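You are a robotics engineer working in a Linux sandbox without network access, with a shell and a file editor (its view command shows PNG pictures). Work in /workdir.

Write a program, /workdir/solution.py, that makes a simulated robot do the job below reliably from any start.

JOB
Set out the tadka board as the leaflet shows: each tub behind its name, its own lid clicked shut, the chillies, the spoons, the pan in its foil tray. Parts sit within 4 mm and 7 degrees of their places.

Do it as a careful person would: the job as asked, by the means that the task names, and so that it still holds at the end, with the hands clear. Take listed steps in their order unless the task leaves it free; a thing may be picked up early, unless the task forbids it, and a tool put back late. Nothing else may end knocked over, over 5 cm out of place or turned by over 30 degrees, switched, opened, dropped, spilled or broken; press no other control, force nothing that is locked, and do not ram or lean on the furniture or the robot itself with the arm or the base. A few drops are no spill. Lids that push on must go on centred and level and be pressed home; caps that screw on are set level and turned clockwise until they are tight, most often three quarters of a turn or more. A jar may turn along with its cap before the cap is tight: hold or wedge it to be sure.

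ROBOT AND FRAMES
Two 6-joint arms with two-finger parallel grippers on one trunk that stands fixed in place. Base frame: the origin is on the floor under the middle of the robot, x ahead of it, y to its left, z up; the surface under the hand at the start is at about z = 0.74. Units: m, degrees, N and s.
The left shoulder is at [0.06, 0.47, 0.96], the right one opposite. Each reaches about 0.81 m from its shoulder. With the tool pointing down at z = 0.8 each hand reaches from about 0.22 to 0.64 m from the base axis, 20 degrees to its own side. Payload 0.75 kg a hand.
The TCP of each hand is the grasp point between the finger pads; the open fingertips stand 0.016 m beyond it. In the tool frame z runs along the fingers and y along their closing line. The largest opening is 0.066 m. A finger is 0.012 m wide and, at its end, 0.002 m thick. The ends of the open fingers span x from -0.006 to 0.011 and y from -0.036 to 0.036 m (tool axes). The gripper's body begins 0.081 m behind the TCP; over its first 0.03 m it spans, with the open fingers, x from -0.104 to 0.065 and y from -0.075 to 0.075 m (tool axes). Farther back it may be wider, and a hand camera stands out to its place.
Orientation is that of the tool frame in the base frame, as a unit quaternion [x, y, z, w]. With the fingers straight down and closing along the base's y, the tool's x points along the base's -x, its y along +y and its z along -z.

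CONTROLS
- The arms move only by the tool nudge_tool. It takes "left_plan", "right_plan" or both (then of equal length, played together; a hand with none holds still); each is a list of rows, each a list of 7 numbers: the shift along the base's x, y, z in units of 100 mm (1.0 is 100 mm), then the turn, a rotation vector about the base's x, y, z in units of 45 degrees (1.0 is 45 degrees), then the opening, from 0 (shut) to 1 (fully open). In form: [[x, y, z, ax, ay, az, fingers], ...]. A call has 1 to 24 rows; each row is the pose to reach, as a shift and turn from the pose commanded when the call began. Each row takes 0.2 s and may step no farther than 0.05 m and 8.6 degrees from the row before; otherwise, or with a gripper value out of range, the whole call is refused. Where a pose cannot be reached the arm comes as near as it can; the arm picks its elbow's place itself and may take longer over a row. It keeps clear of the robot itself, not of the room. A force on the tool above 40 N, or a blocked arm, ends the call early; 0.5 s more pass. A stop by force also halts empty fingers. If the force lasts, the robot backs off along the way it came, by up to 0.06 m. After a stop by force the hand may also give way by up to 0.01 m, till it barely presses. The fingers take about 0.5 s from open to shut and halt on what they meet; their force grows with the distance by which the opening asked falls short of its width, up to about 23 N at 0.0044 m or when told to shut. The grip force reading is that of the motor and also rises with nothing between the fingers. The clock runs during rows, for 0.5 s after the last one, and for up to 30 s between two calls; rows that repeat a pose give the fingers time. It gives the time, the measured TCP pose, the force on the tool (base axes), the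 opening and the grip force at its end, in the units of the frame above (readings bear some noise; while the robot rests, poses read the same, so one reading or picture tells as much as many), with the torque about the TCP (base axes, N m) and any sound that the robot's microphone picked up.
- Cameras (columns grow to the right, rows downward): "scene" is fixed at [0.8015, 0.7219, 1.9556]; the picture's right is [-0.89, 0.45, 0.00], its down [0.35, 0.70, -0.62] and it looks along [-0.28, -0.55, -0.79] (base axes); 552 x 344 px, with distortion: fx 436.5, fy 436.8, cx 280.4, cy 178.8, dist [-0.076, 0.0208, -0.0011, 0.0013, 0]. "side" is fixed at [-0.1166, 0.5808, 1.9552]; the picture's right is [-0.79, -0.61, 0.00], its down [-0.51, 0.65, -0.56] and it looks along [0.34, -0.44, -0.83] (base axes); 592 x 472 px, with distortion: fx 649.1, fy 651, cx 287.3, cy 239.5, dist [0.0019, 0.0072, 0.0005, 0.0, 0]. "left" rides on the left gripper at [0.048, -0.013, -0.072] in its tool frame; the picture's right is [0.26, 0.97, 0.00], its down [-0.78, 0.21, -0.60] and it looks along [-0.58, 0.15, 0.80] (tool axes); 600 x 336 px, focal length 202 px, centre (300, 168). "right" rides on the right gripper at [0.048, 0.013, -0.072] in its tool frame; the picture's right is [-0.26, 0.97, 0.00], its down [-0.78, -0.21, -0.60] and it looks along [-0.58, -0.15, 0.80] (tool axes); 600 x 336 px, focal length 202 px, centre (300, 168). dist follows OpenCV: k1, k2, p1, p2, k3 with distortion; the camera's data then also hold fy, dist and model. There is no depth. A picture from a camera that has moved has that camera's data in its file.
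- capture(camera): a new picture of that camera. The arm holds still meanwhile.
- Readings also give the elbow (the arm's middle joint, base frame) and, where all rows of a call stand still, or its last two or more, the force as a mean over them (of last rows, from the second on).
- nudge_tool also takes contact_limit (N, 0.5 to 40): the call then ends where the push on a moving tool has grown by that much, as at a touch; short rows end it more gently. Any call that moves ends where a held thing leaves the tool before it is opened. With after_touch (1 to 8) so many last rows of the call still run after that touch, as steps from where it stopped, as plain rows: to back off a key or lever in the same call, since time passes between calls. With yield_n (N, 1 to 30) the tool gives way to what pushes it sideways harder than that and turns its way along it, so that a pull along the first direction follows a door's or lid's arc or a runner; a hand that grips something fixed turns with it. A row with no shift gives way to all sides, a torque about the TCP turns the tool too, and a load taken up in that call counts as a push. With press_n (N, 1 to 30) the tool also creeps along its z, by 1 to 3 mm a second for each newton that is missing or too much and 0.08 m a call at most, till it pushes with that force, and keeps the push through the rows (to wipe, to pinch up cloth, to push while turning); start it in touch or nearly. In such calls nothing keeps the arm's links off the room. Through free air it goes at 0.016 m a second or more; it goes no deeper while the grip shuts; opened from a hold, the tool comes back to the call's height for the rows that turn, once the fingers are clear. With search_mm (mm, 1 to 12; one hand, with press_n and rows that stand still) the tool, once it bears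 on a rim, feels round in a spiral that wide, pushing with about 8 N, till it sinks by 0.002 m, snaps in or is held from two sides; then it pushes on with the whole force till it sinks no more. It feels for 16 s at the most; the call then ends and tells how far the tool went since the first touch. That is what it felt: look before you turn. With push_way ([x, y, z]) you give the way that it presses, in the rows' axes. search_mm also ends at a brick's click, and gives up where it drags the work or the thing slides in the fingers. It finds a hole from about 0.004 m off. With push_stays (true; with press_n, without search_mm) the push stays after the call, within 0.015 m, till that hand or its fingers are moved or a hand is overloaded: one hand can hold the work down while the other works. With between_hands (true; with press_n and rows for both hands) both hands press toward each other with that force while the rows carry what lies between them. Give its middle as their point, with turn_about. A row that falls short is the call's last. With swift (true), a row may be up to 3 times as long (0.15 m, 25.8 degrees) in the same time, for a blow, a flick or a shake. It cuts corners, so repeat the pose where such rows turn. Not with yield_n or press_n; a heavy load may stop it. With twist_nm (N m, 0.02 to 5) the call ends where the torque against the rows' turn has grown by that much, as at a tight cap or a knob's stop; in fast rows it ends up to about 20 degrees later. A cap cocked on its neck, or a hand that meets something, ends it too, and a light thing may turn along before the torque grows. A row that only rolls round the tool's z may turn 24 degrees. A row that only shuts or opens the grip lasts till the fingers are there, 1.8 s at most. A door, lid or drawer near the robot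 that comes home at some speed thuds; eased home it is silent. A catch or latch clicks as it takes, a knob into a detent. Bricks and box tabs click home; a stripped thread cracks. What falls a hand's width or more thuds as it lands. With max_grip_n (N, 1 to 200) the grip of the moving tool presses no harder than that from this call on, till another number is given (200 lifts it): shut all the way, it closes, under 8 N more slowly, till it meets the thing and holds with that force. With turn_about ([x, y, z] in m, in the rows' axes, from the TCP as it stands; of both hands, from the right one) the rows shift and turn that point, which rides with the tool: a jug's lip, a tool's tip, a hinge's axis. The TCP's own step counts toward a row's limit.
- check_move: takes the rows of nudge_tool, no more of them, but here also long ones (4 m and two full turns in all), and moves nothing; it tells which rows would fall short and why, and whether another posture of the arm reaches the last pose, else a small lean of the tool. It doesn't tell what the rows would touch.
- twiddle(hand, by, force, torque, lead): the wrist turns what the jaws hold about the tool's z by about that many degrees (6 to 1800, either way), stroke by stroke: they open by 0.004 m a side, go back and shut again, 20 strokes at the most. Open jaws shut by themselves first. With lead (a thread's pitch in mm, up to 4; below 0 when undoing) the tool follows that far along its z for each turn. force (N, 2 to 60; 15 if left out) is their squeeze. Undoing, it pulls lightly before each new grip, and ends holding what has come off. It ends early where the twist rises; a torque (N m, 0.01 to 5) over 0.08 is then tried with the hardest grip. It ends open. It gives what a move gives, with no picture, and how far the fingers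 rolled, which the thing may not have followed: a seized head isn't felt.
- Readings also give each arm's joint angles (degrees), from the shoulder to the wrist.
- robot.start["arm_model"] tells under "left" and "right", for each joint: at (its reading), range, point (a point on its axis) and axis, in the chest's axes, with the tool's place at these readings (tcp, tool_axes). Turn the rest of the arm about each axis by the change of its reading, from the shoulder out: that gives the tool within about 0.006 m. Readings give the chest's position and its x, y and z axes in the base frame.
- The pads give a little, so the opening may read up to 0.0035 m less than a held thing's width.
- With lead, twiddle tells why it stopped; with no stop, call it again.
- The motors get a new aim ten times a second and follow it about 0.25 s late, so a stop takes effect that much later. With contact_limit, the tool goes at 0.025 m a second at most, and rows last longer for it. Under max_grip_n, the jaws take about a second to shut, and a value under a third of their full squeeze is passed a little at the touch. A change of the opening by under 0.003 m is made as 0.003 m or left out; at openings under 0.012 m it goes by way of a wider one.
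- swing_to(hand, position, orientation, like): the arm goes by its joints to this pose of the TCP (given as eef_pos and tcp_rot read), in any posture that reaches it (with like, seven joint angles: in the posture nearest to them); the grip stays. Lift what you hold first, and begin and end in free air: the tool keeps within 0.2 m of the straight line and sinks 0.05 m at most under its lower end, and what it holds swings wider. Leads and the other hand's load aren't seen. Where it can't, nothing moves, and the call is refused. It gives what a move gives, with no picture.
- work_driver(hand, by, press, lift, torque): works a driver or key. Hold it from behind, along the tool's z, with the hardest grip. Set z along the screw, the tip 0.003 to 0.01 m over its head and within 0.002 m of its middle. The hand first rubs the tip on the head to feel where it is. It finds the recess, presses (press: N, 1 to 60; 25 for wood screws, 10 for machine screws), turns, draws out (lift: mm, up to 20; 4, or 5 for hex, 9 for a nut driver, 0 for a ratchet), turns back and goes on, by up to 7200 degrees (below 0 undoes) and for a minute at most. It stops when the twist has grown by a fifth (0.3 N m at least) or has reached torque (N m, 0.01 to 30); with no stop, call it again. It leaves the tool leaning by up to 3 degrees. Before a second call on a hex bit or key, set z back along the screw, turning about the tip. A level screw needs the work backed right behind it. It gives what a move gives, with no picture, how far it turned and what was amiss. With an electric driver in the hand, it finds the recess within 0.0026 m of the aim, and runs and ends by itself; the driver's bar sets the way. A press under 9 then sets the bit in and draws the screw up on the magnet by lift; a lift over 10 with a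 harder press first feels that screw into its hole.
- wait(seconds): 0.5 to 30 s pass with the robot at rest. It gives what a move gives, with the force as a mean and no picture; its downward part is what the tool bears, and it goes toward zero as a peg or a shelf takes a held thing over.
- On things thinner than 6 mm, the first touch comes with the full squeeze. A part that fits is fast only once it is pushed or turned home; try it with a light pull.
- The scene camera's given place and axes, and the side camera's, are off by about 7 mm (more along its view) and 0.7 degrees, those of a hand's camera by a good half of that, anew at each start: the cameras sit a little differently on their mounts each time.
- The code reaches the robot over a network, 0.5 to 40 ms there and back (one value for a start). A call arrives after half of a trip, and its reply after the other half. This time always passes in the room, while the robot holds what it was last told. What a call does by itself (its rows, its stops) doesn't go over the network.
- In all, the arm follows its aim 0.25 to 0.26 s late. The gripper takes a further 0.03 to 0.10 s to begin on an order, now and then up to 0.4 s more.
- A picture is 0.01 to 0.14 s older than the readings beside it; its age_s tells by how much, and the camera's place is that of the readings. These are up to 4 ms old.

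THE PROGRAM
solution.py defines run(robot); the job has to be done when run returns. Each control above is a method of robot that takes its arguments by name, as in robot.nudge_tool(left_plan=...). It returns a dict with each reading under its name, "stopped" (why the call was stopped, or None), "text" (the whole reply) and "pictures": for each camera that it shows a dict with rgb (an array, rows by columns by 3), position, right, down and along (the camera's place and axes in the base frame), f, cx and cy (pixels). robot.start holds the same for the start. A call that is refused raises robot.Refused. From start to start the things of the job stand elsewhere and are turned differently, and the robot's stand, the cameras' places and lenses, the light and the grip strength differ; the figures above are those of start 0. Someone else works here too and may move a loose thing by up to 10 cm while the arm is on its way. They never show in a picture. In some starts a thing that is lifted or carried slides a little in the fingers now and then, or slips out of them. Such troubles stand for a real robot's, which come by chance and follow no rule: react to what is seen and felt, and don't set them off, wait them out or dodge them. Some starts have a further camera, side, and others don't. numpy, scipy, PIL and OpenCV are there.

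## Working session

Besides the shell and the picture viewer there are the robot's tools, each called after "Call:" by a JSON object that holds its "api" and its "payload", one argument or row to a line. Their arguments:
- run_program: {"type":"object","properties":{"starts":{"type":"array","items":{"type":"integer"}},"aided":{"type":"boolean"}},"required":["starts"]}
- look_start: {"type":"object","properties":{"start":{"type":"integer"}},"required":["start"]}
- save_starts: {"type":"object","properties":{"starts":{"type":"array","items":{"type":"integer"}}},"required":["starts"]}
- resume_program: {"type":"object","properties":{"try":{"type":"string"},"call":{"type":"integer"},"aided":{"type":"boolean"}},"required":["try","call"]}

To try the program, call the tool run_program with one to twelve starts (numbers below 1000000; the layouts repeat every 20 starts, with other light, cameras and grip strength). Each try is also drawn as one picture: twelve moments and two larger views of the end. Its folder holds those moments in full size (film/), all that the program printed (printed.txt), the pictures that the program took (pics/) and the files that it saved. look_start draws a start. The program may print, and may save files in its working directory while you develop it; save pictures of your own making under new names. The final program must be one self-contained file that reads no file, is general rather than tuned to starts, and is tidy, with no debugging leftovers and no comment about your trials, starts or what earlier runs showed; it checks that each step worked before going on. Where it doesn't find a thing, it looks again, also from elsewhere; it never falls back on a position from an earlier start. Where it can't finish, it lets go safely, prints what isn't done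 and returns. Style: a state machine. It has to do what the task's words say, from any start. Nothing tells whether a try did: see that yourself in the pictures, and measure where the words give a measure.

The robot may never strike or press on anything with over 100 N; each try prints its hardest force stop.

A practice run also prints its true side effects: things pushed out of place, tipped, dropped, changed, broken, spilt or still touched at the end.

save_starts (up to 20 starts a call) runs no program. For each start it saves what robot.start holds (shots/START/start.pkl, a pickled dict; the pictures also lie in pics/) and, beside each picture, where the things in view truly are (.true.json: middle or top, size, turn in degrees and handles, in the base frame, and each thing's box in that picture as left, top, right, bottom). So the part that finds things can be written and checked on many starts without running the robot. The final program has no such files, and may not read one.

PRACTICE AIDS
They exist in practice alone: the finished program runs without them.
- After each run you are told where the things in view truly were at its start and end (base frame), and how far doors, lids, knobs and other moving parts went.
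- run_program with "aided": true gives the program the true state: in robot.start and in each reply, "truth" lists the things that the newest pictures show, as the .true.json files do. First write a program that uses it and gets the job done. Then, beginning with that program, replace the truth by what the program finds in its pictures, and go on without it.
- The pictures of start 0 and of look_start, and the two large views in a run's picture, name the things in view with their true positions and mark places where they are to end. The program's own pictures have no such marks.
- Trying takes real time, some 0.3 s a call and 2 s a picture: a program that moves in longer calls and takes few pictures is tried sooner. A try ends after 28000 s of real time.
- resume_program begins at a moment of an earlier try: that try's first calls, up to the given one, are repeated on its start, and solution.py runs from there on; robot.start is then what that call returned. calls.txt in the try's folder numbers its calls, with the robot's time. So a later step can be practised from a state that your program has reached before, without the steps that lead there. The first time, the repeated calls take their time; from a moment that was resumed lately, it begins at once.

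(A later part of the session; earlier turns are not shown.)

```bash
cd /workdir && cat > dev/f9.py <<'E'
from util import *
from scipy.optimize import least_squares
def measure(run):
    rec,cal=load_cal(run); M=[]
    for r,c in zip(rec,captures(run)):
        h,q,w=r[1:4]; q2=joints_near(h,q,read_camera(c[2])@inverse(cal.mounts[h])); v=View(c[2],cal.camera(h,q))
        if w>.06:
            o=finger_outline(w); fit=fit_outline([v],lambda e:o,cal.tool(h,q),spread(1*DEG,3*MM),centre=v.eye,search=10,tries=2)
            if fit.share>.8: M.append((h,q,q2,True,inverse(v.camera)@fit.place,fit,v.camera,c[0]))
        cover_fingers(v,cal.tool(h,q),w)
        fit=fit_outline([v],board_shape,cal.board,spread(3*DEG,15*MM),centre=v.eye,search=20,tries=3)
        if fit.share>.7 and fit.seen>200: M.append((h,q,q2,False,inverse(v.camera)@fit.place,fit,v.camera,c[0]))
    return cal,M
def solve(run,usepic,extra=None,show=None):
    cal,M=measure(run); L=pickle.load(open(f'/workdir/runs/{run}/log.pkl','rb')); sd=np.sqrt(np.diag(Calibration(L[0][2]).covariance))
    def res(x,parts=False):
        cal.state=x[:39]; R=[]
        for h,q,q2,mo,rel,fit,cam0,n in M:
            q=q2 if usepic else q; cam=cal.camera(h,q); obs=(cal.tool(h,q) if mo else cal.board)@inverse(rel); miss=twist_between(cam,obs)
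            sh=lever(cam0[:3,3]-fit.centre); N=2*sh@fit.covariance@sh.T+spread(.08*DEG,.3*MM); R.append(np.linalg.solve(np.linalg.cholesky(N),miss))
        if parts: return R
        return np.r_[np.ravel(R),x[:36]/sd[:36]]
    x0=cal.state.copy(); c0=(res(x0)**2).sum(); r=least_squares(res,x0,x_scale=np.minimum(sd,.01)); R=res(r.x,True)
    print(run,usepic,'chi2 %.0f -> %.0f'%(c0,2*r.cost),'board views',[round((e**2).sum()) for e,m in zip(R,M) if not m[3]],'fingers max',max(round((e**2).sum()) for e,m in zip(R,M) if m[3]))
    if show: print(x0[18:24]/DEG,r.x[18:24]/DEG,x0[24:36]/np.tile([DEG]*3+[MM]*3,2),r.x[24:36]/np.tile([DEG]*3+[MM]*3,2),sep='\n')
for run in sorted(os.path.basename(r) for r in glob.glob('/workdir/runs/010_*')): solve(run,False,show=run=='010_start6'); solve(run,True)
E
cd dev && python f9.py
```

```text
010_start10 False chi2 636 -> 550 board views [2, 1, 2, 2, 1, 2, 2, 5, 13, 30, 5, 6, 13, 2, 27] fingers max 274
010_start10 True chi2 641 -> 545 board views [1, 3, 4, 2, 2, 3, 4, 4, 14, 26, 5, 5, 12, 2, 27] fingers max 275
010_start13 False chi2 169 -> 65 board views [3, 1, 0, 2, 1, 1, 5, 1, 2, 1, 0, 1, 2, 2, 3] fingers max 1
010_start13 True chi2 199 -> 78 board views [3, 2, 1, 1, 1, 1, 5, 1, 4, 1, 1, 2, 5, 3, 4] fingers max 1
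010_start14 False chi2 849 -> 648 board views [1, 1, 1, 2, 1, 1, 0, 1, 1, 20, 25, 7, 6, 5, 1, 15] fingers max 171
010_start14 True chi2 870 -> 651 board views [1, 2, 1, 1, 1, 2, 1, 1, 1, 19, 25, 7, 6, 5, 1, 15] fingers max 171
010_start15 False chi2 189 -> 107 board views [0, 1, 1, 2, 1, 0, 2, 2, 1, 1, 1, 1, 3, 1, 3] fingers max 43
010_start15 True chi2 228 -> 125 board views [1, 1, 1, 3, 1, 0, 3, 5, 2, 1, 1, 4, 6, 2, 3] fingers max 43
010_start17 False chi2 131 -> 51 board views [1, 2, 1, 2, 1, 0, 0, 1, 2, 2, 1, 0, 3, 2, 2] fingers max 1
010_start17 True chi2 151 -> 51 board views [1, 1, 1, 2, 1, 0, 1, 1, 3, 2, 1, 1, 3, 1, 1] fingers max 1
010_start19 False chi2 237 -> 112 board views [0, 1, 1, 0, 2, 1, 2, 1, 0, 1, 0, 0, 1, 2, 4] fingers max 54
010_start19 True chi2 248 -> 115 board views [0, 2, 0, 1, 1, 2, 2, 1, 0, 1, 1, 1, 2, 2, 3] fingers max 53
010_start29 False chi2 172 -> 81 board views [2, 2, 2, 4, 1, 1, 2, 2, 1, 1, 1, 2, 2, 2, 4] fingers max 1
010_start29 True chi2 198 -> 99 board views [2, 3, 3, 4, 1, 2, 3, 4, 5, 2, 1, 4, 3, 3, 5] fingers max 1
010_start6 False chi2 370 -> 285 board views [1, 1, 3, 1, 1, 1, 1, 2, 8, 24, 57, 18, 10, 10, 2, 61] fingers max 6
[-1.13 -0.52 -0.45  2.16  0.57 -0.74]
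[-1.13 -0.48 -0.46  2.11  0.62 -0.69]
[ 0.07  0.54 -0.13  0.33  0.69 -1.66  0.08  0.03  0.04 -1.36  0.59  1.37]
[ 0.05  0.56 -0.13  0.25  0.86 -1.8   0.12  0.    0.07 -1.23  0.69  0.57]
010_start6 True chi2 340 -> 224 board views [1, 0, 3, 1, 1, 1, 1, 1, 7, 22, 41, 8, 8, 9, 2, 50] fingers max 5
```

```bash
cd /workdir && cat > dev/f10.py <<'E'
from util import *
import importlib,re
src=open('f9.py').read().split('for run in sorted')[0]; exec(src)
ims=[]
for run in ('010_start10','010_start14','010_start6'):
    cal,M=measure(run); V={v.name:v for v in views(run)}; print(run)
    for h,q,q2,mo,rel,fit,cam0,n in M:
        if mo and h=='left':
            d=twist_between(cal.mounts[h],inverse(rel)); print('  ',n,'%.2f'%fit.share,d[:3]/DEG,d[3:]/MM,'sd',np.sqrt(np.diag(fit.covariance))[3:]/MM)
            if len(ims)<4 and run!='010_start6' and n[:3] in ('034','033','035','049','050','048'):
                v=V[n]; im=canvas(v,1.6,.7); dots(im,v.project(apply(fit.place,finger_outline(.066).points)),1.6); text(im,run+n); ims.append(im)
sheet('a',ims,2)
E
cd dev && python f10.py
```

```text
010_start10
   034_left 0.92 [ 0.57 -0.49  1.7 ] [4.23 2.19 1.29] sd [0.23 0.5  0.43]
   039_left 0.90 [ 0.56 -0.52  1.71] [4.26 2.21 1.4 ] sd [0.34 0.42 0.45]
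   042_left 0.81 [ 0.51 -0.52  1.64] [4.25 2.05 1.28] sd [0.32 0.48 0.48]
   044_left 0.87 [ 0.55 -0.56  1.7 ] [4.31 2.18 1.41] sd [0.27 0.52 0.44]
   046_left 0.92 [ 0.6  -0.46  1.75] [4.23 2.3  1.25] sd [0.24 0.49 0.43]
   049_left 0.92 [ 0.56 -0.5   1.74] [4.25 2.24 1.32] sd [0.23 0.48 0.43]
   051_left 0.89 [ 0.56 -0.55  1.75] [4.33 2.25 1.31] sd [0.47 0.29 0.43]
   055_left 0.99 [-0.02 -0.47 -0.08] [ 5.93 -3.43 -4.9 ] sd [0.48 0.23 0.45]
010_start14
   034_left 0.93 [ 0.34 -0.33  1.29] [ 1.68 -2.28  0.74] sd [0.22 0.46 0.43]
   037_left 0.84 [ 0.28 -0.35  1.34] [ 1.74 -2.25  0.73] sd [0.45 0.29 0.45]
   039_left 0.96 [ 0.05 -0.28  0.  ] [ 3.07 -6.7  -4.92] sd [0.35 0.41 0.46]
   042_left 0.87 [ 0.2  -0.33  1.27] [ 1.66 -2.42  0.85] sd [0.28 0.47 0.47]
   044_left 0.86 [ 0.32 -0.41  1.32] [ 1.77 -2.24  0.93] sd [0.26 0.47 0.42]
   046_left 0.93 [ 0.37 -0.31  1.38] [ 1.71 -2.1   0.73] sd [0.24 0.45 0.43]
   049_left 0.93 [ 0.3  -0.35  1.3 ] [ 1.7  -2.29  0.82] sd [0.24 0.46 0.44]
   051_left 0.88 [ 0.25 -0.34  1.29] [ 1.69 -2.36  0.8 ] sd [0.43 0.3  0.45]
   055_left 0.97 [-0.05 -0.33 -0.09] [ 3.06 -6.95 -4.73] sd [0.46 0.22 0.46]
010_start6
   034_left 0.84 [ 0.21 -0.22  0.53] [-1.28  4.52  1.46] sd [0.22 0.42 0.38]
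   037_left 0.83 [ 0.09 -0.17  0.47] [-1.29  4.32  1.41] sd [0.42 0.28 0.38]
   039_left 0.91 [ 0.15 -0.3   0.55] [-1.17  4.49  1.61] sd [0.28 0.36 0.39]
   042_left 0.85 [ 0.19 -0.27  0.56] [-1.22  4.55  1.52] sd [0.28 0.39 0.41]
   044_left 0.93 [ 0.2  -0.3   0.53] [-1.19  4.51  1.6 ] sd [0.24 0.41 0.35]
   046_left 0.91 [ 0.19 -0.3   0.55] [-1.18  4.53  1.61] sd [0.21 0.41 0.39]
   049_left 0.93 [ 0.16 -0.31  0.52] [-1.19  4.46  1.6 ] sd [0.2  0.41 0.37]
   051_left 0.87 [ 0.16 -0.28  0.53] [-1.18  4.47  1.43] sd [0.41 0.26 0.38]
   055_left 0.85 [ 0.15 -0.22  0.49] [-1.25  4.43  1.54] sd [0.46 0.2  0.38]
```

View /workdir/view/a.png

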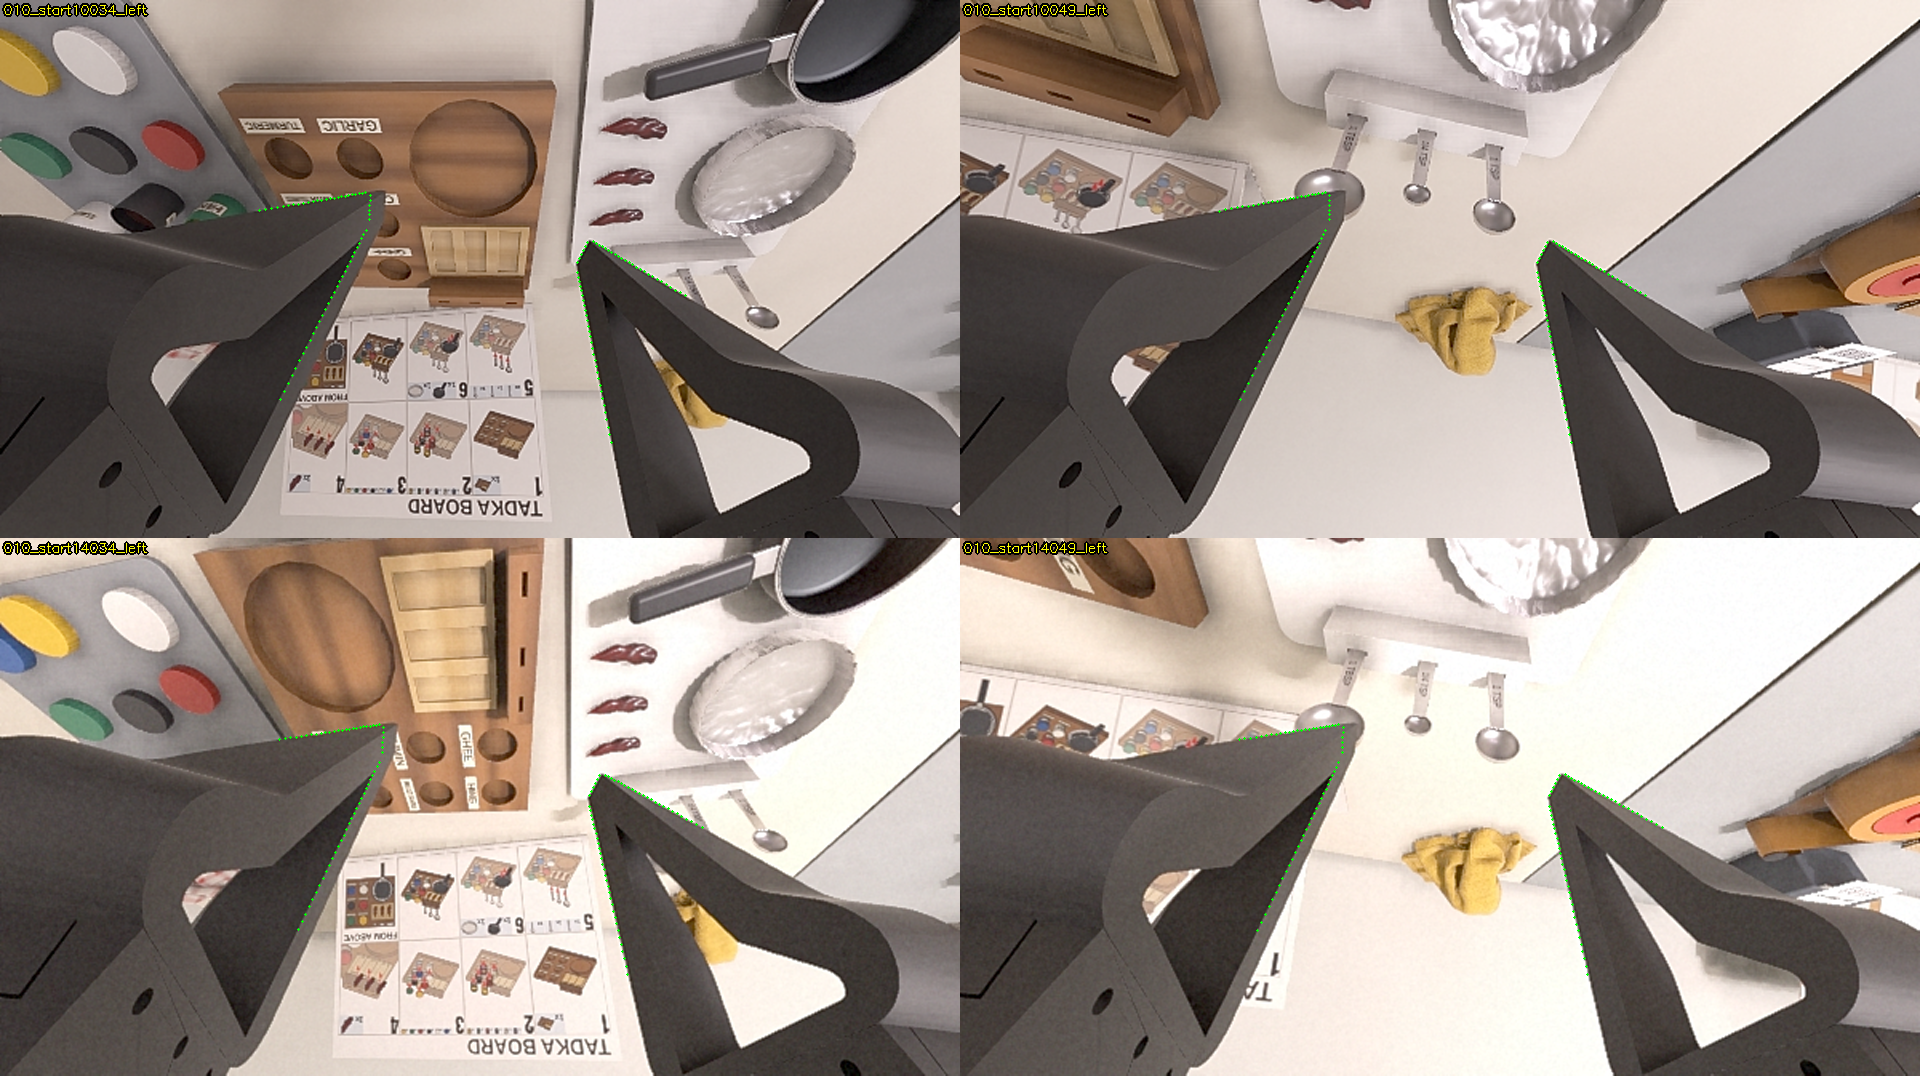

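```bash
cd /workdir && cat > dev/f11.py <<'E'
from util import *
def silhouette_picture(pics):
    b=np.max([p['rgb'].max(2) for p in pics],0); floor=np.percentile(b,25)*1.6+10
    return dict(pics[0],rgb=np.dstack([np.maximum(b,floor)]*3))
ims=[]
for run in sorted(os.path.basename(r) for r in glob.glob('/workdir/runs/010_*')):
    rec,cal=load_cal(run); C=list(captures(run))
    for h in SIDES:
        pics=[c[2] for c in C if c[1]==h]; out=[]
        for sel in (pics[:4],pics[4:8]):
            v=View(silhouette_picture(sel),cal.mounts[h]); o=finger_outline(.066); P=spread(.6*DEG,[5*MM,5*MM,5*MM])
            fits=[fit_outline([v],lambda e:o,pose(cal.mounts[h][:3,2]*d*MM),P,centre=v.eye,search=36,tries=2) for d in(-10,0,10)]
            f=max(fits,key=lambda f:f.merit); d=twist_between(cal.mounts[h],inverse(f.place)@cal.mounts[h]); out.append('%s %s %s'%(np.round([x.share for x in fits],2),d[:3]/DEG,d[3:]/MM))
        print(run[9:],h[0],' | '.join(out))
        if len(ims)<4: im=canvas(v,1.4); dots(im,v.project(apply(f.place,o.points)),1.4); ims.append(im)
sheet('a',ims,2)
E
cd dev && python f11.py
```

```text
10 l [0.7  0.99 0.98] [-0.   -0.33 -0.04] [ 5.76 -3.35 -5.19] | [0.7  0.98 0.97] [-0.03 -0.33 -0.06] [ 5.75 -3.43 -5.2 ]
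10 r [0.95 0.95 0.67] [ 0.15 -0.34  0.07] [-2.11  2.48  5.18] | [0.95 0.95 0.7 ] [ 0.14 -0.32  0.08] [-2.14  2.49  5.08]
13 l [0.9  0.89 0.57] [-0.09 -0.44 -0.58] [-5.23  2.18  6.29] | [0.95 0.96 0.61] [-0.05 -0.36 -0.6 ] [-5.34  2.21  6.3 ]
13 r [0.7  0.97 0.97] [ 0.46  0.16 -0.21] [ 5.45 -0.35 -0.33] | [0.7  0.99 0.98] [ 0.41  0.24 -0.23] [ 5.4  -0.41 -0.45]
14 l [0.7  0.98 0.98] [-0.11 -0.21 -0.09] [ 2.92 -7.05 -5.08] | [0.7  0.98 0.98] [-0.11 -0.21 -0.07] [ 2.94 -7.02 -5.13]
14 r [0.98 0.98 0.98] [ 0.14 -0.01  0.4 ] [ 4.88  2.03 -1.31] | [0.98 0.98 0.98] [ 0.13 -0.01  0.38] [ 4.93  2.03 -1.4 ]
15 l [0.95 0.94 0.94] [ 0.04 -0.33  0.1 ] [-0.7   3.41  1.46] | [0.95 0.95 0.94] [-0.04 -0.34  0.03] [-0.73  3.23  1.54]
15 r [0.96 0.96 0.95] [-0.06 -0.33  0.28] [-1.44  5.27 -3.41] | [0.96 0.95 0.95] [-0.06 -0.36  0.26] [-1.35  5.25 -3.57]
17 l [0.7 1.  1. ] [-0.14 -0.17 -0.27] [-2.38  1.82 -6.61] | [0.7  0.99 0.99] [-0.21 -0.11 -0.29] [-2.45  1.69 -6.75]
17 r [0.98 0.98 0.98] [-0.28 -0.24  0.19] [-0.32 -0.21 -2.64] | [0.98 0.98 0.98] [-0.28 -0.23  0.16] [-0.28 -0.24 -2.69]
19 l [0.98 0.97 0.98] [-0.33 -0.74  0.1 ] [-2.42 -0.03 -1.43] | [0.96 0.96 0.96] [-0.36 -0.68  0.03] [-2.47 -0.16 -1.6 ]
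19 r [0.7 1.  1. ] [ 0.49 -0.45  0.11] [ 0.13  1.22 -3.57] | [0.7  0.96 0.95] [ 0.63 -0.38  0.21] [ 0.11  1.56 -4.  ]
29 l [0.7  0.98 0.98] [-0.13 -0.3  -0.01] [-1.69  3.03 -3.5 ] | [0.7  0.98 0.98] [-0.18 -0.2  -0.11] [-1.87  2.85 -3.52]
29 r [0.95 0.95 0.67] [-0.02 -0.14 -0.07] [-1.63  2.76  6.44] | [0.94 0.94 0.66] [-0.04 -0.11 -0.06] [-1.64  2.76  6.27]
6 l [0.99 0.99 0.98] [-0.19 -0.23 -0.82] [ 0.95 -0.46 -6.3 ] | [0.99 0.99 0.99] [-0.22 -0.23 -0.84] [ 0.93 -0.53 -6.2 ]
6 r [0.98 0.97 0.97] [ 0.14 -0.21  0.05] [-0.92  0.71  0.27] | [0.98 0.98 0.98] [ 0.13 -0.21  0.02] [-0.89  0.67  0.32]
```

View /workdir/view/a.png

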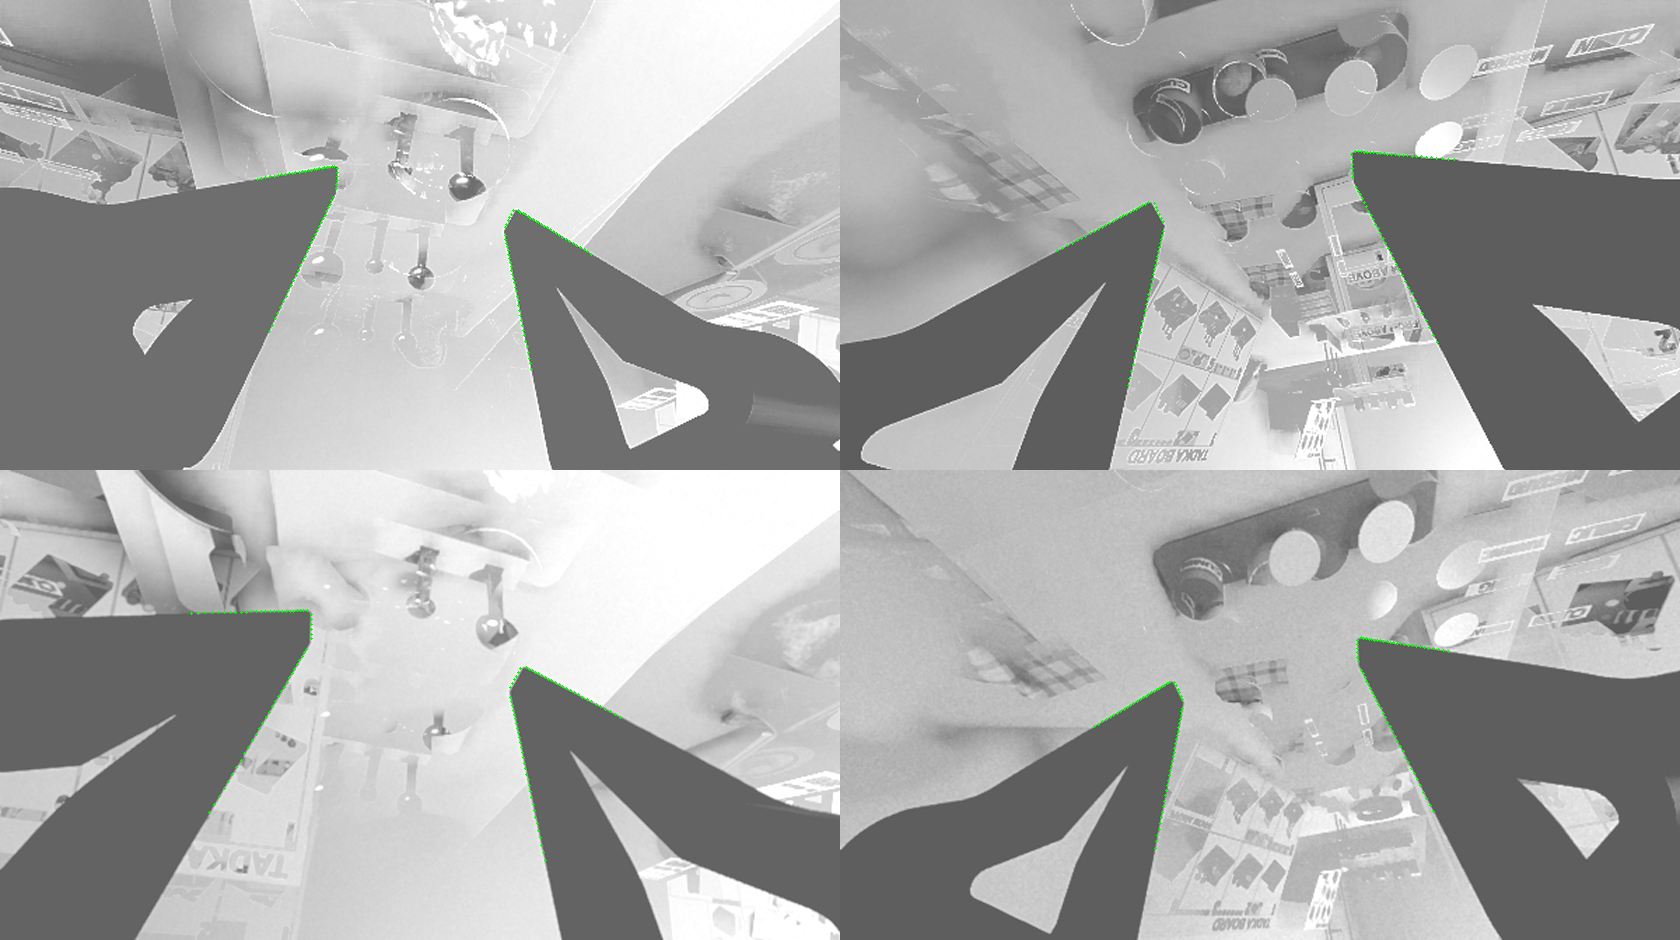

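```bash
cd /workdir && python - <<'E'
p='/workdir/src/27_gripper.py'; s=open(p).read()
s+='''

def fit_fingers(pictures, mount):
    """Fits the open fingers to what stays dark in all the pictures. Gives that view and the fit."""
    brightest = np.max([picture["rgb"].max(2) for picture in pictures], 0)
    backlit = np.maximum(brightest, 1.6 * np.percentile(brightest, 25) + 10)
    view, outline = View({**pictures[0], "rgb": np.dstack([backlit] * 3)}, mount), finger_outline(FULL_OPENING)
    fits = [fit_outline([view], lambda eye: outline, pose(mount[:3, 2] * depth * MM), spread(1 * DEG, 6 * MM),
                        view.eye, search=40, tries=2) for depth in (-14, -5, 5, 14)]
    return view, max(fits, key=lambda fit: fit.merit)
'''
open(p,'w').write(s)
p='/workdir/src/30_arm.py'; s=open(p).read()
s=s.replace('''        self.covariance = np.diag(np.r_[joints, base, mount, joints, base, mount, 1, 1, 1] ** 2)
''','''        self.covariance = np.diag(np.r_[joints, base, mount, joints, base, mount, 1, 1, 1] ** 2)
        self.loosen_board(0.0)
''')
a=s.index("    def set_board("); b=s.index("    def base(")
s=s[:a]+'''    def loosen_board(self, shift, place=None):
        """Keeps what was learnt so far, but allows that the board has moved by about this much."""
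        if place is not None:
            self.state[self.BOARD] = place[0, 3], place[1, 3], yaw_of(place)
        self.covariance[self.BOARD, self.BOARD] += np.diag([shift, shift, shift / 0.15]) ** 2
        self.prior, self.information, self.sightings = self.state.copy(), np.linalg.inv(self.covariance), []

'''+s[b:]
a=s.index("    def learn(self, hand, q, expected"); b=s.index("class Servo")
s=s[:a]+'''    def learn(self, hand, q, view, fit, mount_only=False):
        """Takes in the board, or the hand's own fingers, as fitted in a view."""
        carry = lever(view.eye - fit.centre)
        noise = 2 * carry @ fit.covariance @ carry.T + spread(0.08 * DEG, 0.3 * MM)
        if mount_only:
            turn = np.kron(np.eye(2), self.tool(hand, q)[:3, :3])
            noise = turn @ noise @ turn.T
        self.sightings.append((hand, q, mount_only, inverse(fit.place) @ view.camera, np.linalg.inv(noise)))
        for round_ in range(3):
            normal, pull = self.information.copy(), self.information @ (self.prior - self.state)
            for hand, q, mount_only, camera, information in self.sightings:
                landmark = self.tool(hand, q) if mount_only else self.board
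                miss = twist_between(self.camera(hand, q), landmark @ camera)
                trust = 1 / max(1.0, miss @ information @ miss / 20) if round_ else 1.0
                jacobian = self.camera_jacobian(hand, q, mount_only)
                normal += trust * jacobian.T @ information @ jacobian
                pull += trust * jacobian.T @ information @ miss
            self.covariance = np.linalg.inv(normal)
            self.state = self.state + self.covariance @ pull


'''+s[b:]
s=s.replace('''    def doubt(self, hand, q, mount_only=False):
        """The covariance of the camera's twist against the board, or against the fingers."""
        jacobian = self.camera_jacobian(hand, q, mount_only)''','''    def doubt(self, hand, q):
        """The covariance of the camera's twist against the board."""
        jacobian = self.camera_jacobian(hand, q)''')
s=s.replace('''        self.q = joints_near(self.hand, self.q, read_camera(picture) @ inverse(self.calibration.mounts[self.hand]))
''','')
a=s.index("def joints_near("); b=s.index("class Calibration:")
s=s[:a]+s[b:]
s=s.replace("        self.q = joints_near(self.hand, angles, read_tool(self.hand, reply))\n",'''        tool, jacobian = forward(self.hand, angles)
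        weights = np.r_[[0.7] * 3, [12.0] * 3]
        jacobian, miss = jacobian * weights[:, None], twist_between(tool, read_tool(self.hand, reply)) * weights
        self.q = angles + np.linalg.solve(jacobian.T @ jacobian + np.eye(6), jacobian.T @ miss)
''')
open(p,'w').write(s)
E
cat > dev/recal.py <<'E'
from util import *
def recal(run,fing=True):
    rec,cal0=load_cal(run); L=pickle.load(open(f'/workdir/runs/{run}/log.pkl','rb')); cal=Calibration(L[0][2]); s=int(run.split('start')[1])%20; C=list(captures(run))
    cal.loosen_board(0,board_truth(shot_truth(s))); FM={}
    for h in SIDES:
        R=[(r,c) for r,c in zip(rec,C) if r[1]==h and r[3]>.06][:6]; v,f=fit_fingers([c[2] for r,c in R],cal.mounts[h]); FM[h]=twist_between(cal.mounts[h],inverse(f.place)@cal.mounts[h])
        cal.learn(h,R[0][0][2],v,f,True)
    for r,c in zip(rec,C):
        h,q,w=r[1:4]; v=View(c[2],cal.camera(h,q)); cover_fingers(v,cal.tool(h,q),w)
        g=cal.board; D=cal.doubt(h,q) if len(cal.sightings)>2 else spread(3*DEG,10*MM)
        fit=fit_outline([v],board_shape,g,D*2+spread(1*DEG,4*MM),centre=v.eye,search=30,tries=3)
        if fit.share>.7 and fit.seen>200: cal.learn(h,q,v,fit)
    chi=[]
    for h,q,mo,cam,I in cal.sightings:
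        m=twist_between(cal.camera(h,q),(cal.tool(h,q) if mo else cal.board)@cam); chi.append(round(m@I@m))
    d=twist_between(board_truth(shot_truth(s)),cal.board); print(run,chi,(d[3:5]/MM).round(1))
    pickle.dump((rec,cal.state,cal.covariance,cal.mounts),open(f'/workdir/runs/{run}/rec.pkl','wb'))
    if not fing: return
    cal.sightings=cal.sightings[2:]; last=cal.sightings.pop(); h,q=last[:2]; cal.sightings.append(last)
    class F: place=np.eye(4); centre=np.zeros(3); covariance=np.eye(6)*100
    class W: eye=np.zeros(3); camera=last[3]
    cal.learn(h,q,W,F)
    return {h:(cal.errors(h)[2]-FM[h])/np.r_[[DEG]*3,[MM]*3] for h in SIDES}
if __name__=='__main__':
    R=[recal(os.path.basename(r)) for r in sorted(glob.glob('/workdir/runs/010_*'))+['009_start20']]
    for h in SIDES: a=np.array([r[h] for r in R]); print(h,'board-only minus fingers: mean',a.mean(0),'sd',a.std(0))
E
cd dev && time python recal.py
```

```text
010_start10 [2, 2, 1, 1, 1, 1, 1, 2, 1, 0, 1, 0, 1, 0, 1, 0] [ 2.2 -1.1]
010_start13 [1, 2, 3, 1, 0, 1, 1, 1, 3, 1, 2, 0, 0, 1, 2, 2, 3] [-6.7  3. ]
010_start14 [2, 1, 0, 1, 0, 2, 1, 1, 0, 1, 0, 1, 0, 2, 1, 1, 1, 0] [2.5 2.5]
010_start15 [2, 3, 0, 1, 1, 2, 1, 2, 1, 1, 1, 1, 1, 2, 1, 2] [-6.7 -3.8]
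010_start17 [2, 1, 1, 1, 1, 2, 1, 0, 0, 1, 2, 1, 0, 0, 1, 2, 2] [-6.5  2.4]
010_start19 [2, 1, 0, 1, 1, 0, 1, 1, 2, 0, 0, 1, 0, 0, 1, 2, 3] [ 1.  -3.3]
010_start29 [2, 1, 1, 1, 2, 4, 2, 0, 2, 1, 1, 1, 1, 2, 2, 2, 4] [-1.1  3.7]
010_start6 [1, 2, 1, 1, 3, 0, 1, 1, 1, 1, 1, 1, 0, 0, 1, 1, 1] [0.5 2. ]
009_start20 [2, 3, 1, 0, 1, 0, 1, 1, 1, 1, 1, 1, 2, 2, 1, 1, 2, 1, 1, 1, 2, 1, 1, 2] [-0.7 -0.8]
left board-only minus fingers: mean [ 0.05  0.27  0.21 -0.4   0.43  0.99] sd [0.08 0.11 0.41 0.39 0.36 0.47]
right board-only minus fingers: mean [-0.    0.26 -0.1  -0.48 -0.35  1.16] sd [0.1  0.05 0.29 0.22 0.17 0.42]
real	0m12.796s
user	0m12.438s
sys	0m0.500s
```

```bash
cd /workdir
cat > dev/g1.py <<'E'
from recal import *
import lib
W=[]
for run in [os.path.basename(r) for r in sorted(glob.glob('/workdir/runs/010_*'))]+['009_start20']:
    d=recal(run); rec,cal=load_cal(run); C=list(captures(run))
    for h in SIDES:
        v,f=fit_fingers([c[2] for r,c in zip(rec,C) if r[1]==h and r[3]>.06][:6],cal.mounts[h])
        bias=np.array([0.02,.265,0,-.44,.39*SIDES[h],1.08])*np.r_[[DEG]*3,[MM]*3]
        m=inverse(f.place)@cal.mounts[h]; v.camera=twisted(m,bias,m[:3,3]); W.append(v)
E0=FINGER_EDGES.copy()
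def items(x):
    lib.FINGER_EDGES=x.reshape(4,3)*MM; return [(v,finger_outline(.066)) for v in W]
x,s=fit_shape(items,E0.ravel()/MM,[1,1,.05,1,1,1,1,1,1,1,1,.05],reaches=(4,3,2,1.5)); print(x.reshape(4,3),s)
E
cd dev && python g1.py | tail -6
```

```text
009_start20 [2, 3, 1, 0, 1, 0, 1, 1, 1, 1, 1, 1, 2, 2, 1, 1, 2, 1, 1, 1, 2, 1, 1, 2] [-0.7 -0.8]
n 2194 median |e| 0.163 in .9 1.0
[[ 14.72  14.39 -14.  ]
 [  8.93   0.12  16.29]
 [ -0.43  -0.66  14.34]
 [-18.05   4.19 -35.  ]] [0.1  0.32 0.05 0.14 0.12 0.32 0.12 0.06 0.21 0.14 0.07 0.05]
```

```bash
cd /workdir && python - <<'E'
p='/workdir/src/27_gripper.py'; s=open(p).read()
a=s.index('FINGERTIP ='); b=s.index('def on_fingers')
s=s[:a]+'''FINGERTIP = np.array([0.0042, 0.0, 0.0155])
FINGER_EDGES = np.array([[14.7, 14.4, -14], [8.9, 0.1, 16.3], [-0.4, -0.65, 14.3], [-18.05, 4.2, -35]]) * MM
KNUCKLE = [[17.8, 4, -30], [17.8, 22, -30]]
FINGER_PIECES = [np.array(piece) * MM for piece in (
    [[8.9, -0.8, 16.3], [8.9, 0.7, 16.3], [-0.4, -0.7, 14.3], [-0.4, 0.7, 14.3], *KNUCKLE,
     *itertools.product((-25.7, 21.2), (6.2, 24), (-55,))],
    [[19.2 + 9.3 * math.cos(a), y, -49.8 + 9.3 * math.sin(a)]
     for a in np.arange(12) * math.pi / 6 for y in (4.7, 25)] + KNUCKLE,
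    list(itertools.product((-20, 21.2), (6.2, 24.3), (-53, -77))))]


'''+s[b:]
open(p,'w').write(s)
E
cd dev && python recal.py | tail -5 && cat > g2.py <<'E'
from util import *
ims=[]
for v in (views('010_start6')[14],views('010_start13')[2]):
    im=canvas(v,1.5); m=cv2.resize(v.free,None,fx=1.5,fy=1.5,interpolation=cv2.INTER_NEAREST); cv2.drawContours(im,cv2.findContours(m,cv2.RETR_LIST,cv2.CHAIN_APPROX_NONE)[0],-1,(0,255,0),1); ims.append(im)
sheet('a',ims,2)
for kind in ('tub','lid'):
  for col in COL:
    S=[]
    for run in ('009_start20','010_start17','010_start19','010_start13','010_start14','010_start29'):
        V=views(run); V=V[:10] if run[:3]=='010' else [v for v in V if 'right' in v.name]; th=make(col+' tub' if kind=='tub' else COL[col]+' lid')
        f=find(th,V,[],np.array([[.2,-.62],[.82,-.1]]))
        if f and f.share>.55: S.append((f.place,near_views(V,f.place[:3,3]+[0,0,.02],.25,4)))
    def items(x):
        r0,r1,z0,z1,c=x[:5]
        cl=rings((r0-c,z0),(r0-.3*c,z0+.3*c),(r0,z0+c),(r1,z1)) if kind=='tub' else rings((r0,z0),(r1,z1-c),(r1-.3*c,z1-.3*c),(r1-c,z1))
        return [seen_as(v,lambda e:Outline(th.paint).silhouette([cl],e,2*MM,RISES),shifted(g,[*x[5+2*i:7+2*i]*MM,MAT_TOP-g[2,3]])) for i,(g,vs) in enumerate(S) for v in vs]
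    x,s=fit_shape(items,np.r_[[21,21,0,48,2.5] if kind=='tub' else [24,24,0,12.6,1],np.zeros(2*len(S))],np.r_[1,1,1,1,1,np.ones(2*len(S))*2],reaches=(3,2,1.5)); print('  ',kind,col,len(S),x[:5])
E
python g2.py | paste - - | cut -c1-140
```

```text
010_start29 [0, 0, 1, 0, 2, 5, 2, 0, 2, 0, 1, 1, 1, 2, 1, 2, 5] [-0.8  3.7]
010_start6 [1, 0, 1, 1, 2, 0, 1, 1, 1, 1, 1, 1, 0, 0, 1, 1, 1] [1.1 1.9]
009_start20 [0, 0, 1, 0, 1, 0, 1, 1, 1, 0, 1, 1, 1, 2, 1, 1, 2, 2, 1, 2, 2, 1, 0, 1] [-0.5 -0.8]
left board-only minus fingers: mean [ 0.01  0.03  0.16 -0.   -0.02 -0.04] sd [0.07 0.04 0.41 0.33 0.37 0.44]
right board-only minus fingers: mean [ 0.05  0.03 -0.06 -0.08  0.14  0.11] sd [0.07 0.07 0.31 0.25 0.24 0.43]Traceback (most recent call last):
  File "/workdir/dev/g2.py", line 17, in <module>
    x,s=fit_shape(items,np.r_[[21,21,0,48,2.5] if kind=='tub' else [24,24,0,12.6,1],np.zeros(2*len(S))],np.r_[1,1,1,1,1,np.ones(2*len(S))*2],reaches=(3,2,1.5)); print('  ',kind,col,len(S),x[:5])
        ~~~~~~~~~^^^^^^^^^^^^^^^^^^^^^^^^^^^^^^^^^^^^^^^^^^^^^^^^^^^^^^^^^^^^^^^^^^^^^^^^^^^^^^^^^^^^^^^^^^^^^^^^^^^^^^^^^^^^^^^^^^^^^^^^^^^^^^^^^^^^^^^^^^^^^^
  File "/workdir/dev/util.py", line 124, in fit_shape
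    r=res(x); J=np.array([np.clip(res(x-d)-res(x+d),-1,1)/.1 for d in np.diag(sd*.05)]).T
  File "/workdir/dev/util.py", line 123, in res
    return np.concatenate(r)
           ~~~~~~~~~~~~~~^^^
ValueError: need at least one array to concatenate
```

View /workdir/view/a.png

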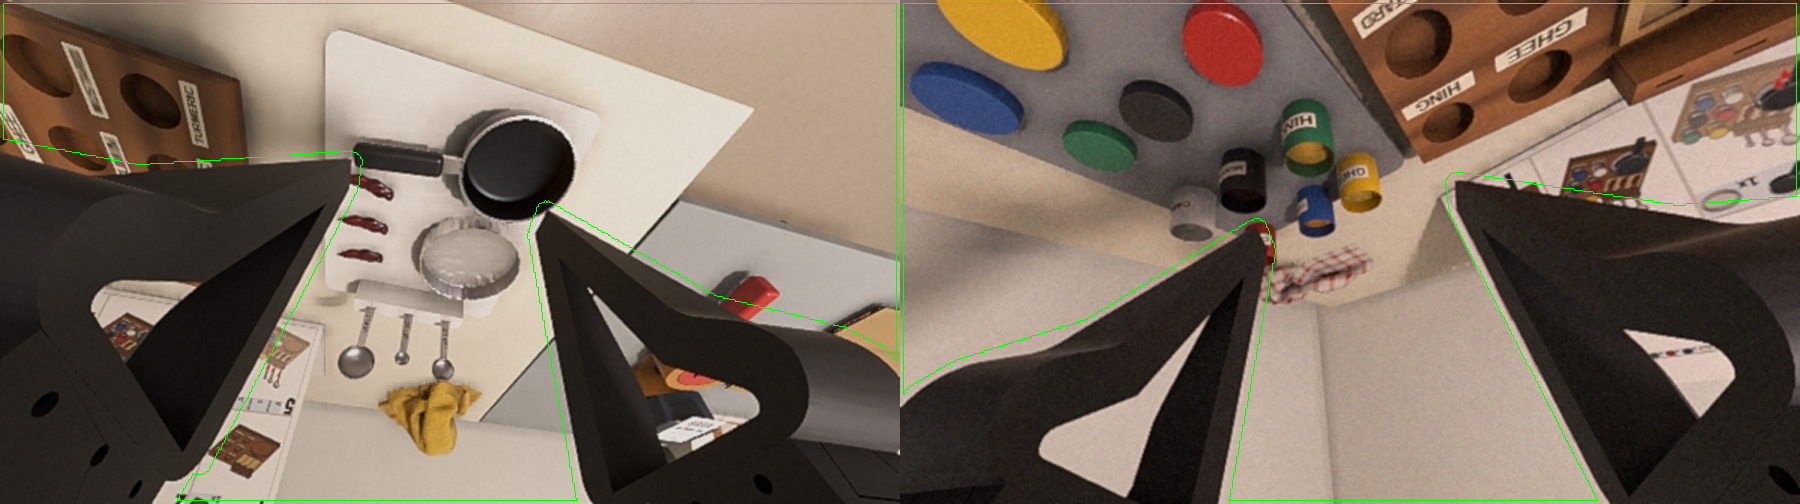

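```bash
cd /workdir/dev && sed -i 's/if f and f.share>.55: S.append/if f and f.share>.35: S.append/; s/^    S=\[\]/    S=[]; Thing.least_share=.35/' g2.py && python g2.py | paste - - | cut -c1-140
```

```text
n 252 median |e| 0.267 in .9 0.87	   tub ghee 6 [20.42 20.51  0.27 46.99  2.39]
n 234 median |e| 0.338 in .9 0.9	   tub hing 6 [20.63 20.96  0.43 48.3   2.04]
n 308 median |e| 0.343 in .9 0.92	   tub cumin 6 [20.84 20.86  0.05 47.18  2.17]
n 329 median |e| 0.385 in .9 0.87	   tub mustard 6 [20.69 20.1   0.08 47.53  1.85]
n 267 median |e| 0.298 in .9 0.94	   tub garlic 6 [21.22 21.14  0.3  48.09  2.8 ]
n 211 median |e| 0.31 in .9 0.89	   tub turmeric 6 [20.77 20.8  -0.15 48.58  2.05]
n 283 median |e| 0.23 in .9 0.91	   lid ghee 6 [23.42 23.36 -0.15 12.78  1.05]
n 212 median |e| 0.215 in .9 0.96	   lid hing 6 [23.79 23.88  0.77 12.89  1.41]
n 355 median |e| 0.145 in .9 0.97	   lid cumin 6 [23.59 23.69  0.2  12.88  1.36]
n 248 median |e| 0.289 in .9 0.83	   lid mustard 6 [23.59 23.96  0.07 12.7   1.42]
n 235 median |e| 0.144 in .9 0.91	   lid garlic 6 [24.02 23.97  0.41 12.73  1.2 ]
n 209 median |e| 0.165 in .9 0.98	   lid turmeric 6 [23.38 23.51  0.08 12.81  0.65]
```

```bash
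cd /workdir && python - <<'E'
p='/workdir/src/26_things.py'; s=open(p).read()
a=s.index('class Tub('); b=s.index('def pod(')
s=s[:a]+'''class Tub(Thing):
    """Its label faces -y. `doubt` tells by how much the label's bearing may be off."""
    step = RISES
    symmetric = True
    least_share = 0.42
    clouds = (rings((18.6, 0), (20.1, 0.7), (20.75, 2.3), (20.75, 47.7)),)

    def __init__(self, name, colour):
        super().__init__(name)
        self.colour, self.paint, self.doubt = colour, PAINTS[colour], math.pi

    def read_label(self, place, views, solids):
        """The place turned about its axis so that the label lies as seen, and the doubt left."""
        half, clear = {"white": (51, 0.3), "black": (57, 1.2)}.get(self.colour, (57, 0.6))
        outward = bearings(np.arange(360) * DEG - math.pi / 2)
        heights = np.array([11, 14.5, 37, 40.5, 20, 22, 24, 26, 28, 30, 32]) * MM
        wall = apply(place, 20.75 * MM * outward[:, None] + heights[:, None] * UP)
        votes = np.zeros(360)
        for view in views:
            sight = view.eye - wall[:, 7]
            facing = (unit(sight) * (outward @ place[:3, :3].T)).sum(1)
            seen = view.sees(wall.reshape(-1, 3), solids, 0.0).reshape(360, -1)
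            levels = np.log(view.sample(view.rgb, view.project(wall)) + 14) @ self.paint.channel
            bare = np.where(seen[:, :4], levels[:, :4], -np.inf).reshape(360, 2, 2).max(2)
            bare = np.where(np.isfinite(bare), bare, np.inf).min(1)
            usable = (facing > 0.3) & seen[:, 5:-1].all(1) & np.isfinite(bare)
            marks = np.clip((bare - np.where(seen[:, 4:], levels[:, 4:], 9).min(1)) / clear, 0, 1) * usable
            marks = grey_closing(marks, 13, mode="wrap")
            votes += (marks - 0.5) * usable * facing * (0.1 / norm(sight[0])) ** 2
        scores = uniform_filter1d(votes, 2 * half + 1, mode="wrap") * (2 * half + 1)
        near = np.flatnonzero(scores > scores.max() - 0.15) * DEG
        offsets = wrap(near - scores.argmax() * DEG)
        turn = scores.argmax() * DEG + (offsets.max() + offsets.min()) / 2
        doubt = max(np.ptp(offsets) / 2, 0 if scores.max() > 0.5 else 30 * DEG)
        return place @ pose(rotation=rot_z(turn)), doubt


class Lid(Thing):
    step = RISES
    symmetric = True
    spacing = 2.5 * MM
    clouds = (rings((23.7, 0), (23.7, 11.6), (23.3, 12.4), (22.5, 12.8)),)

    def __init__(self, name, colour):
        super().__init__(name)
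        self.paint = PAINTS[colour]


'''+s[b:]
open(p,'w').write(s)
p='/workdir/src/10_geometry.py'; s=open(p).read()
s=s.replace("from scipy.optimize import linear_sum_assignment\n","from scipy.ndimage import grey_closing, uniform_filter1d\n"); open(p,'w').write(s)
p='/workdir/src/20_vision.py'; s=open(p).read()
s=s.replace("        matched = int((np.abs(offsets - jacobian @ step) < 0.9).sum())\n","""        leeway = np.maximum(0.9, 0.7 * MM * np.linalg.norm(jacobian[:, 3:], axis=1))
        matched = int((np.abs(offsets - jacobian @ step) < leeway).sum())
""").replace("(4, 3, 2, 1.5))","(4, 3, 2.5, 2))").replace("(7, 5, 4, 3, 2, 1.5) if search > 12 else (4, 3, 2.5, 2, 1.5)","(7, 5, 4, 3, 2, 2) if search > 12 else (4, 3, 2.5, 2, 2)")
open(p,'w').write(s)
p='/workdir/src/40_find.py'; s=open(p).read()
s=s.replace("    scores = total / (weight + 1)\n","    scores = (total - 0.2 * weight) / (weight.max(1, keepdims=True) + 1)\n").replace("scores[cell].max() > 0.08","scores[cell].max() > 0")
open(p,'w').write(s)
E
cat > dev/g3.py <<'E'
from util import *
for run in [os.path.basename(r) for r in sorted(glob.glob('/workdir/runs/010_*'))]:
    s=int(run.split('start')[1])%20; V=views(run)[:10]; tr={t['name']:t for t in shot_truth(s)}; T=[]; out=[]
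    for c in COL:
        th=make(c+' tub'); f=find(th,V,sum((k.solids() for k in T),[]),np.array([[.2,-.62],[.82,-.1]])); th.place=f.place; T.append(th); th.f=f
    for th in T:
        S=sum((k.solids() for k in T if k is not th),[]); p,d=th.read_label(th.place,V,S); p1,d1=th.read_label(th.place,V[5:6],S)
        y=tr[th.name]['yaw']*DEG; out.append('%s s%.2f %4.0f: %.1f(%.0f) %.0f(%.0f)'%(th.name[:3],th.f.share,y/DEG,wrap(yaw_of(p)-y)/DEG,d/DEG,wrap(yaw_of(p1)-y)/DEG,d1/DEG))
    print(run[9:],'|'.join(out))
E
cd dev && python g3.py; python f5.py
```

```text
10 ghe s0.80  -89: -2.5(2) 136(180)|hin s0.64  -89: -4.0(5) -19(23)|cum s0.87  -89: -1.5(3) -4(10)|mus s0.80  102: -0.0(30) -9(86)|gar s0.90  -89: 2.5(2) 1(6)|tur s0.76  -89: -1.5(3) -3(14)
13 ghe s0.67  -90: -4.0(3) -9(43)|hin s0.62  -90: -2.0(6) -24(30)|cum s0.83 -120: -0.5(4) 1(14)|mus s0.82  -90: -0.5(4) 5(20)|gar s0.81  -90: 3.0(2) 3(6)|tur s0.48  -47: 0.0(3) 0(9)
14 ghe s0.69 -163: 1.5(3) 162(180)|hin s0.69  -87: -1.5(4) -16(24)|cum s0.78  -87: -3.0(3) -13(18)|mus s0.78  -87: -0.5(2) 1(11)|gar s0.85  -87: 2.0(2) 2(7)|tur s0.65  -87: -0.5(3) -2(18)
15 ghe s0.77  162: 4.0(5) -52(79)|hin s0.60   76: 15.0(30) 54(92)|cum s0.88  -90: -4.0(3) -7(9)|mus s0.80   36: -0.5(7) -37(180)|gar s0.80  -90: 3.0(2) 3(6)|tur s0.59  -90: -2.0(4) -9(23)
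17 ghe s0.77  -90: -2.5(3) 90(180)|hin s0.67  -15: 132.5(30) 103(102)|cum s0.85  -90: -0.5(3) -4(11)|mus s0.79  -90: 1.0(2) 4(14)|gar s0.89  -90: 3.0(2) 2(6)|tur s0.70  -98: -0.5(2) 3(14)
19 ghe s0.72  -90: -5.0(4) 90(180)|hin s0.62  102: 10.5(30) 10(76)|cum s0.76  152: 3.5(3) 3(30)|mus s0.65  -90: -0.5(3) 1(16)|gar s0.81 -144: -7.0(6) -15(7)|tur s0.66  -90: -1.5(4) -4(17)
29 ghe s0.75  -90: -3.0(3) 90(180)|hin s0.73  -90: -1.0(5) -15(20)|cum s0.87  -90: -0.5(3) -4(9)|mus s0.80  -90: 1.5(2) 0(16)|gar s0.87  -90: 3.0(2) 1(6)|tur s0.71  -94: 0.5(2) -9(19)
6 ghe s0.64  -33: -1.5(2) 32(180)|hin s0.64  -90: -2.5(6) -25(30)|cum s0.79  -90: -2.0(3) -6(12)|mus s0.77  -90: -0.5(3) -0(18)|gar s0.83  -90: 2.5(2) 3(8)|tur s0.64 -123: -0.5(4) 1(10)
10 medoon 1s s0.96/0.83 p1.0 e4,1 | h 1s [0 0]93 s0.91 [  1 -31]93 s0.76 | l 3s [-25  27]3 s0.82 [ 38 -10]176 s0.51 | r 3s [ 2 -1]0 s0.88 [-35  -1]-180 s0.73
13 turtub 0s s0.48/0.27 p0.6 e6,0 | !!smaoon 2s s0.93/0.50 p1.0 e12,178 | h 1s [-1  0]92 s0.85 [  0 -30]92 s0.73 | l 2s [-25  28]2 s0.80 [-48  27]2 s0.60 | r 2s [-1 -2]-180 s0.93 [-38  -2]0 s0.75
14 h 1s [0 0]96 s0.85 [  1 -15]96 s0.78 | l 2s [-26  26]6 s0.81 [-47  24]6 s0.63 | r 2s [1 3]3 s0.94 [50  5]3 s0.58
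15 turtub 0s s0.59/0.31 p0.6 e10,0 | h 1s [ -2 -26]88 s0.90 [0 4]88 s0.71 | l 2s [-22  25]178 s0.87 [-47  26]178 s0.68 | r 2s [-2 -4]-0 s0.90 [-37  -4]-0 s0.80
17 h 0s [0 0]94 s0.89 [  0 -10]94 s0.82 | l 2s [-27  28]4 s0.78 [-49  26]4 s0.57 | r 2s [-4  3]-180 s0.89 [-42   3]-179 s0.72
19 !!whilid 1s s0.53/0.44 p1.0 e0,0 | h 1s [0 0]92 s0.83 [ 0 -9]92 s0.74 | l 2s [-24  28]2 s0.73 [48 30]2 s0.47 | r 2s [-12   8]-0 s0.85 [-51   8]180 s0.70
29 smaoon 1s s0.79/0.84 p1.0 e4,2 | h 1s [0 0]87 s0.85 [ 1 13]87 s0.78 | l 2s [-23  30]177 s0.76 [-45  32]177 s0.59 | r 2s [ 0 -1]0 s0.93 [-37  -1]-180 s0.74
6 medoon 1s s0.93/0.84 p1.0 e2,2 | smaoon 1s s0.93/0.84 p1.0 e3,2 | h 1s [-1  0]90 s0.90 [ 0 29]90 s0.75 | l 2s [-23  29]-0 s0.75 [-54  29]-0 s0.60 | r 2s [-2  0]-0 s0.93 [-40   0]180 s0.69
```

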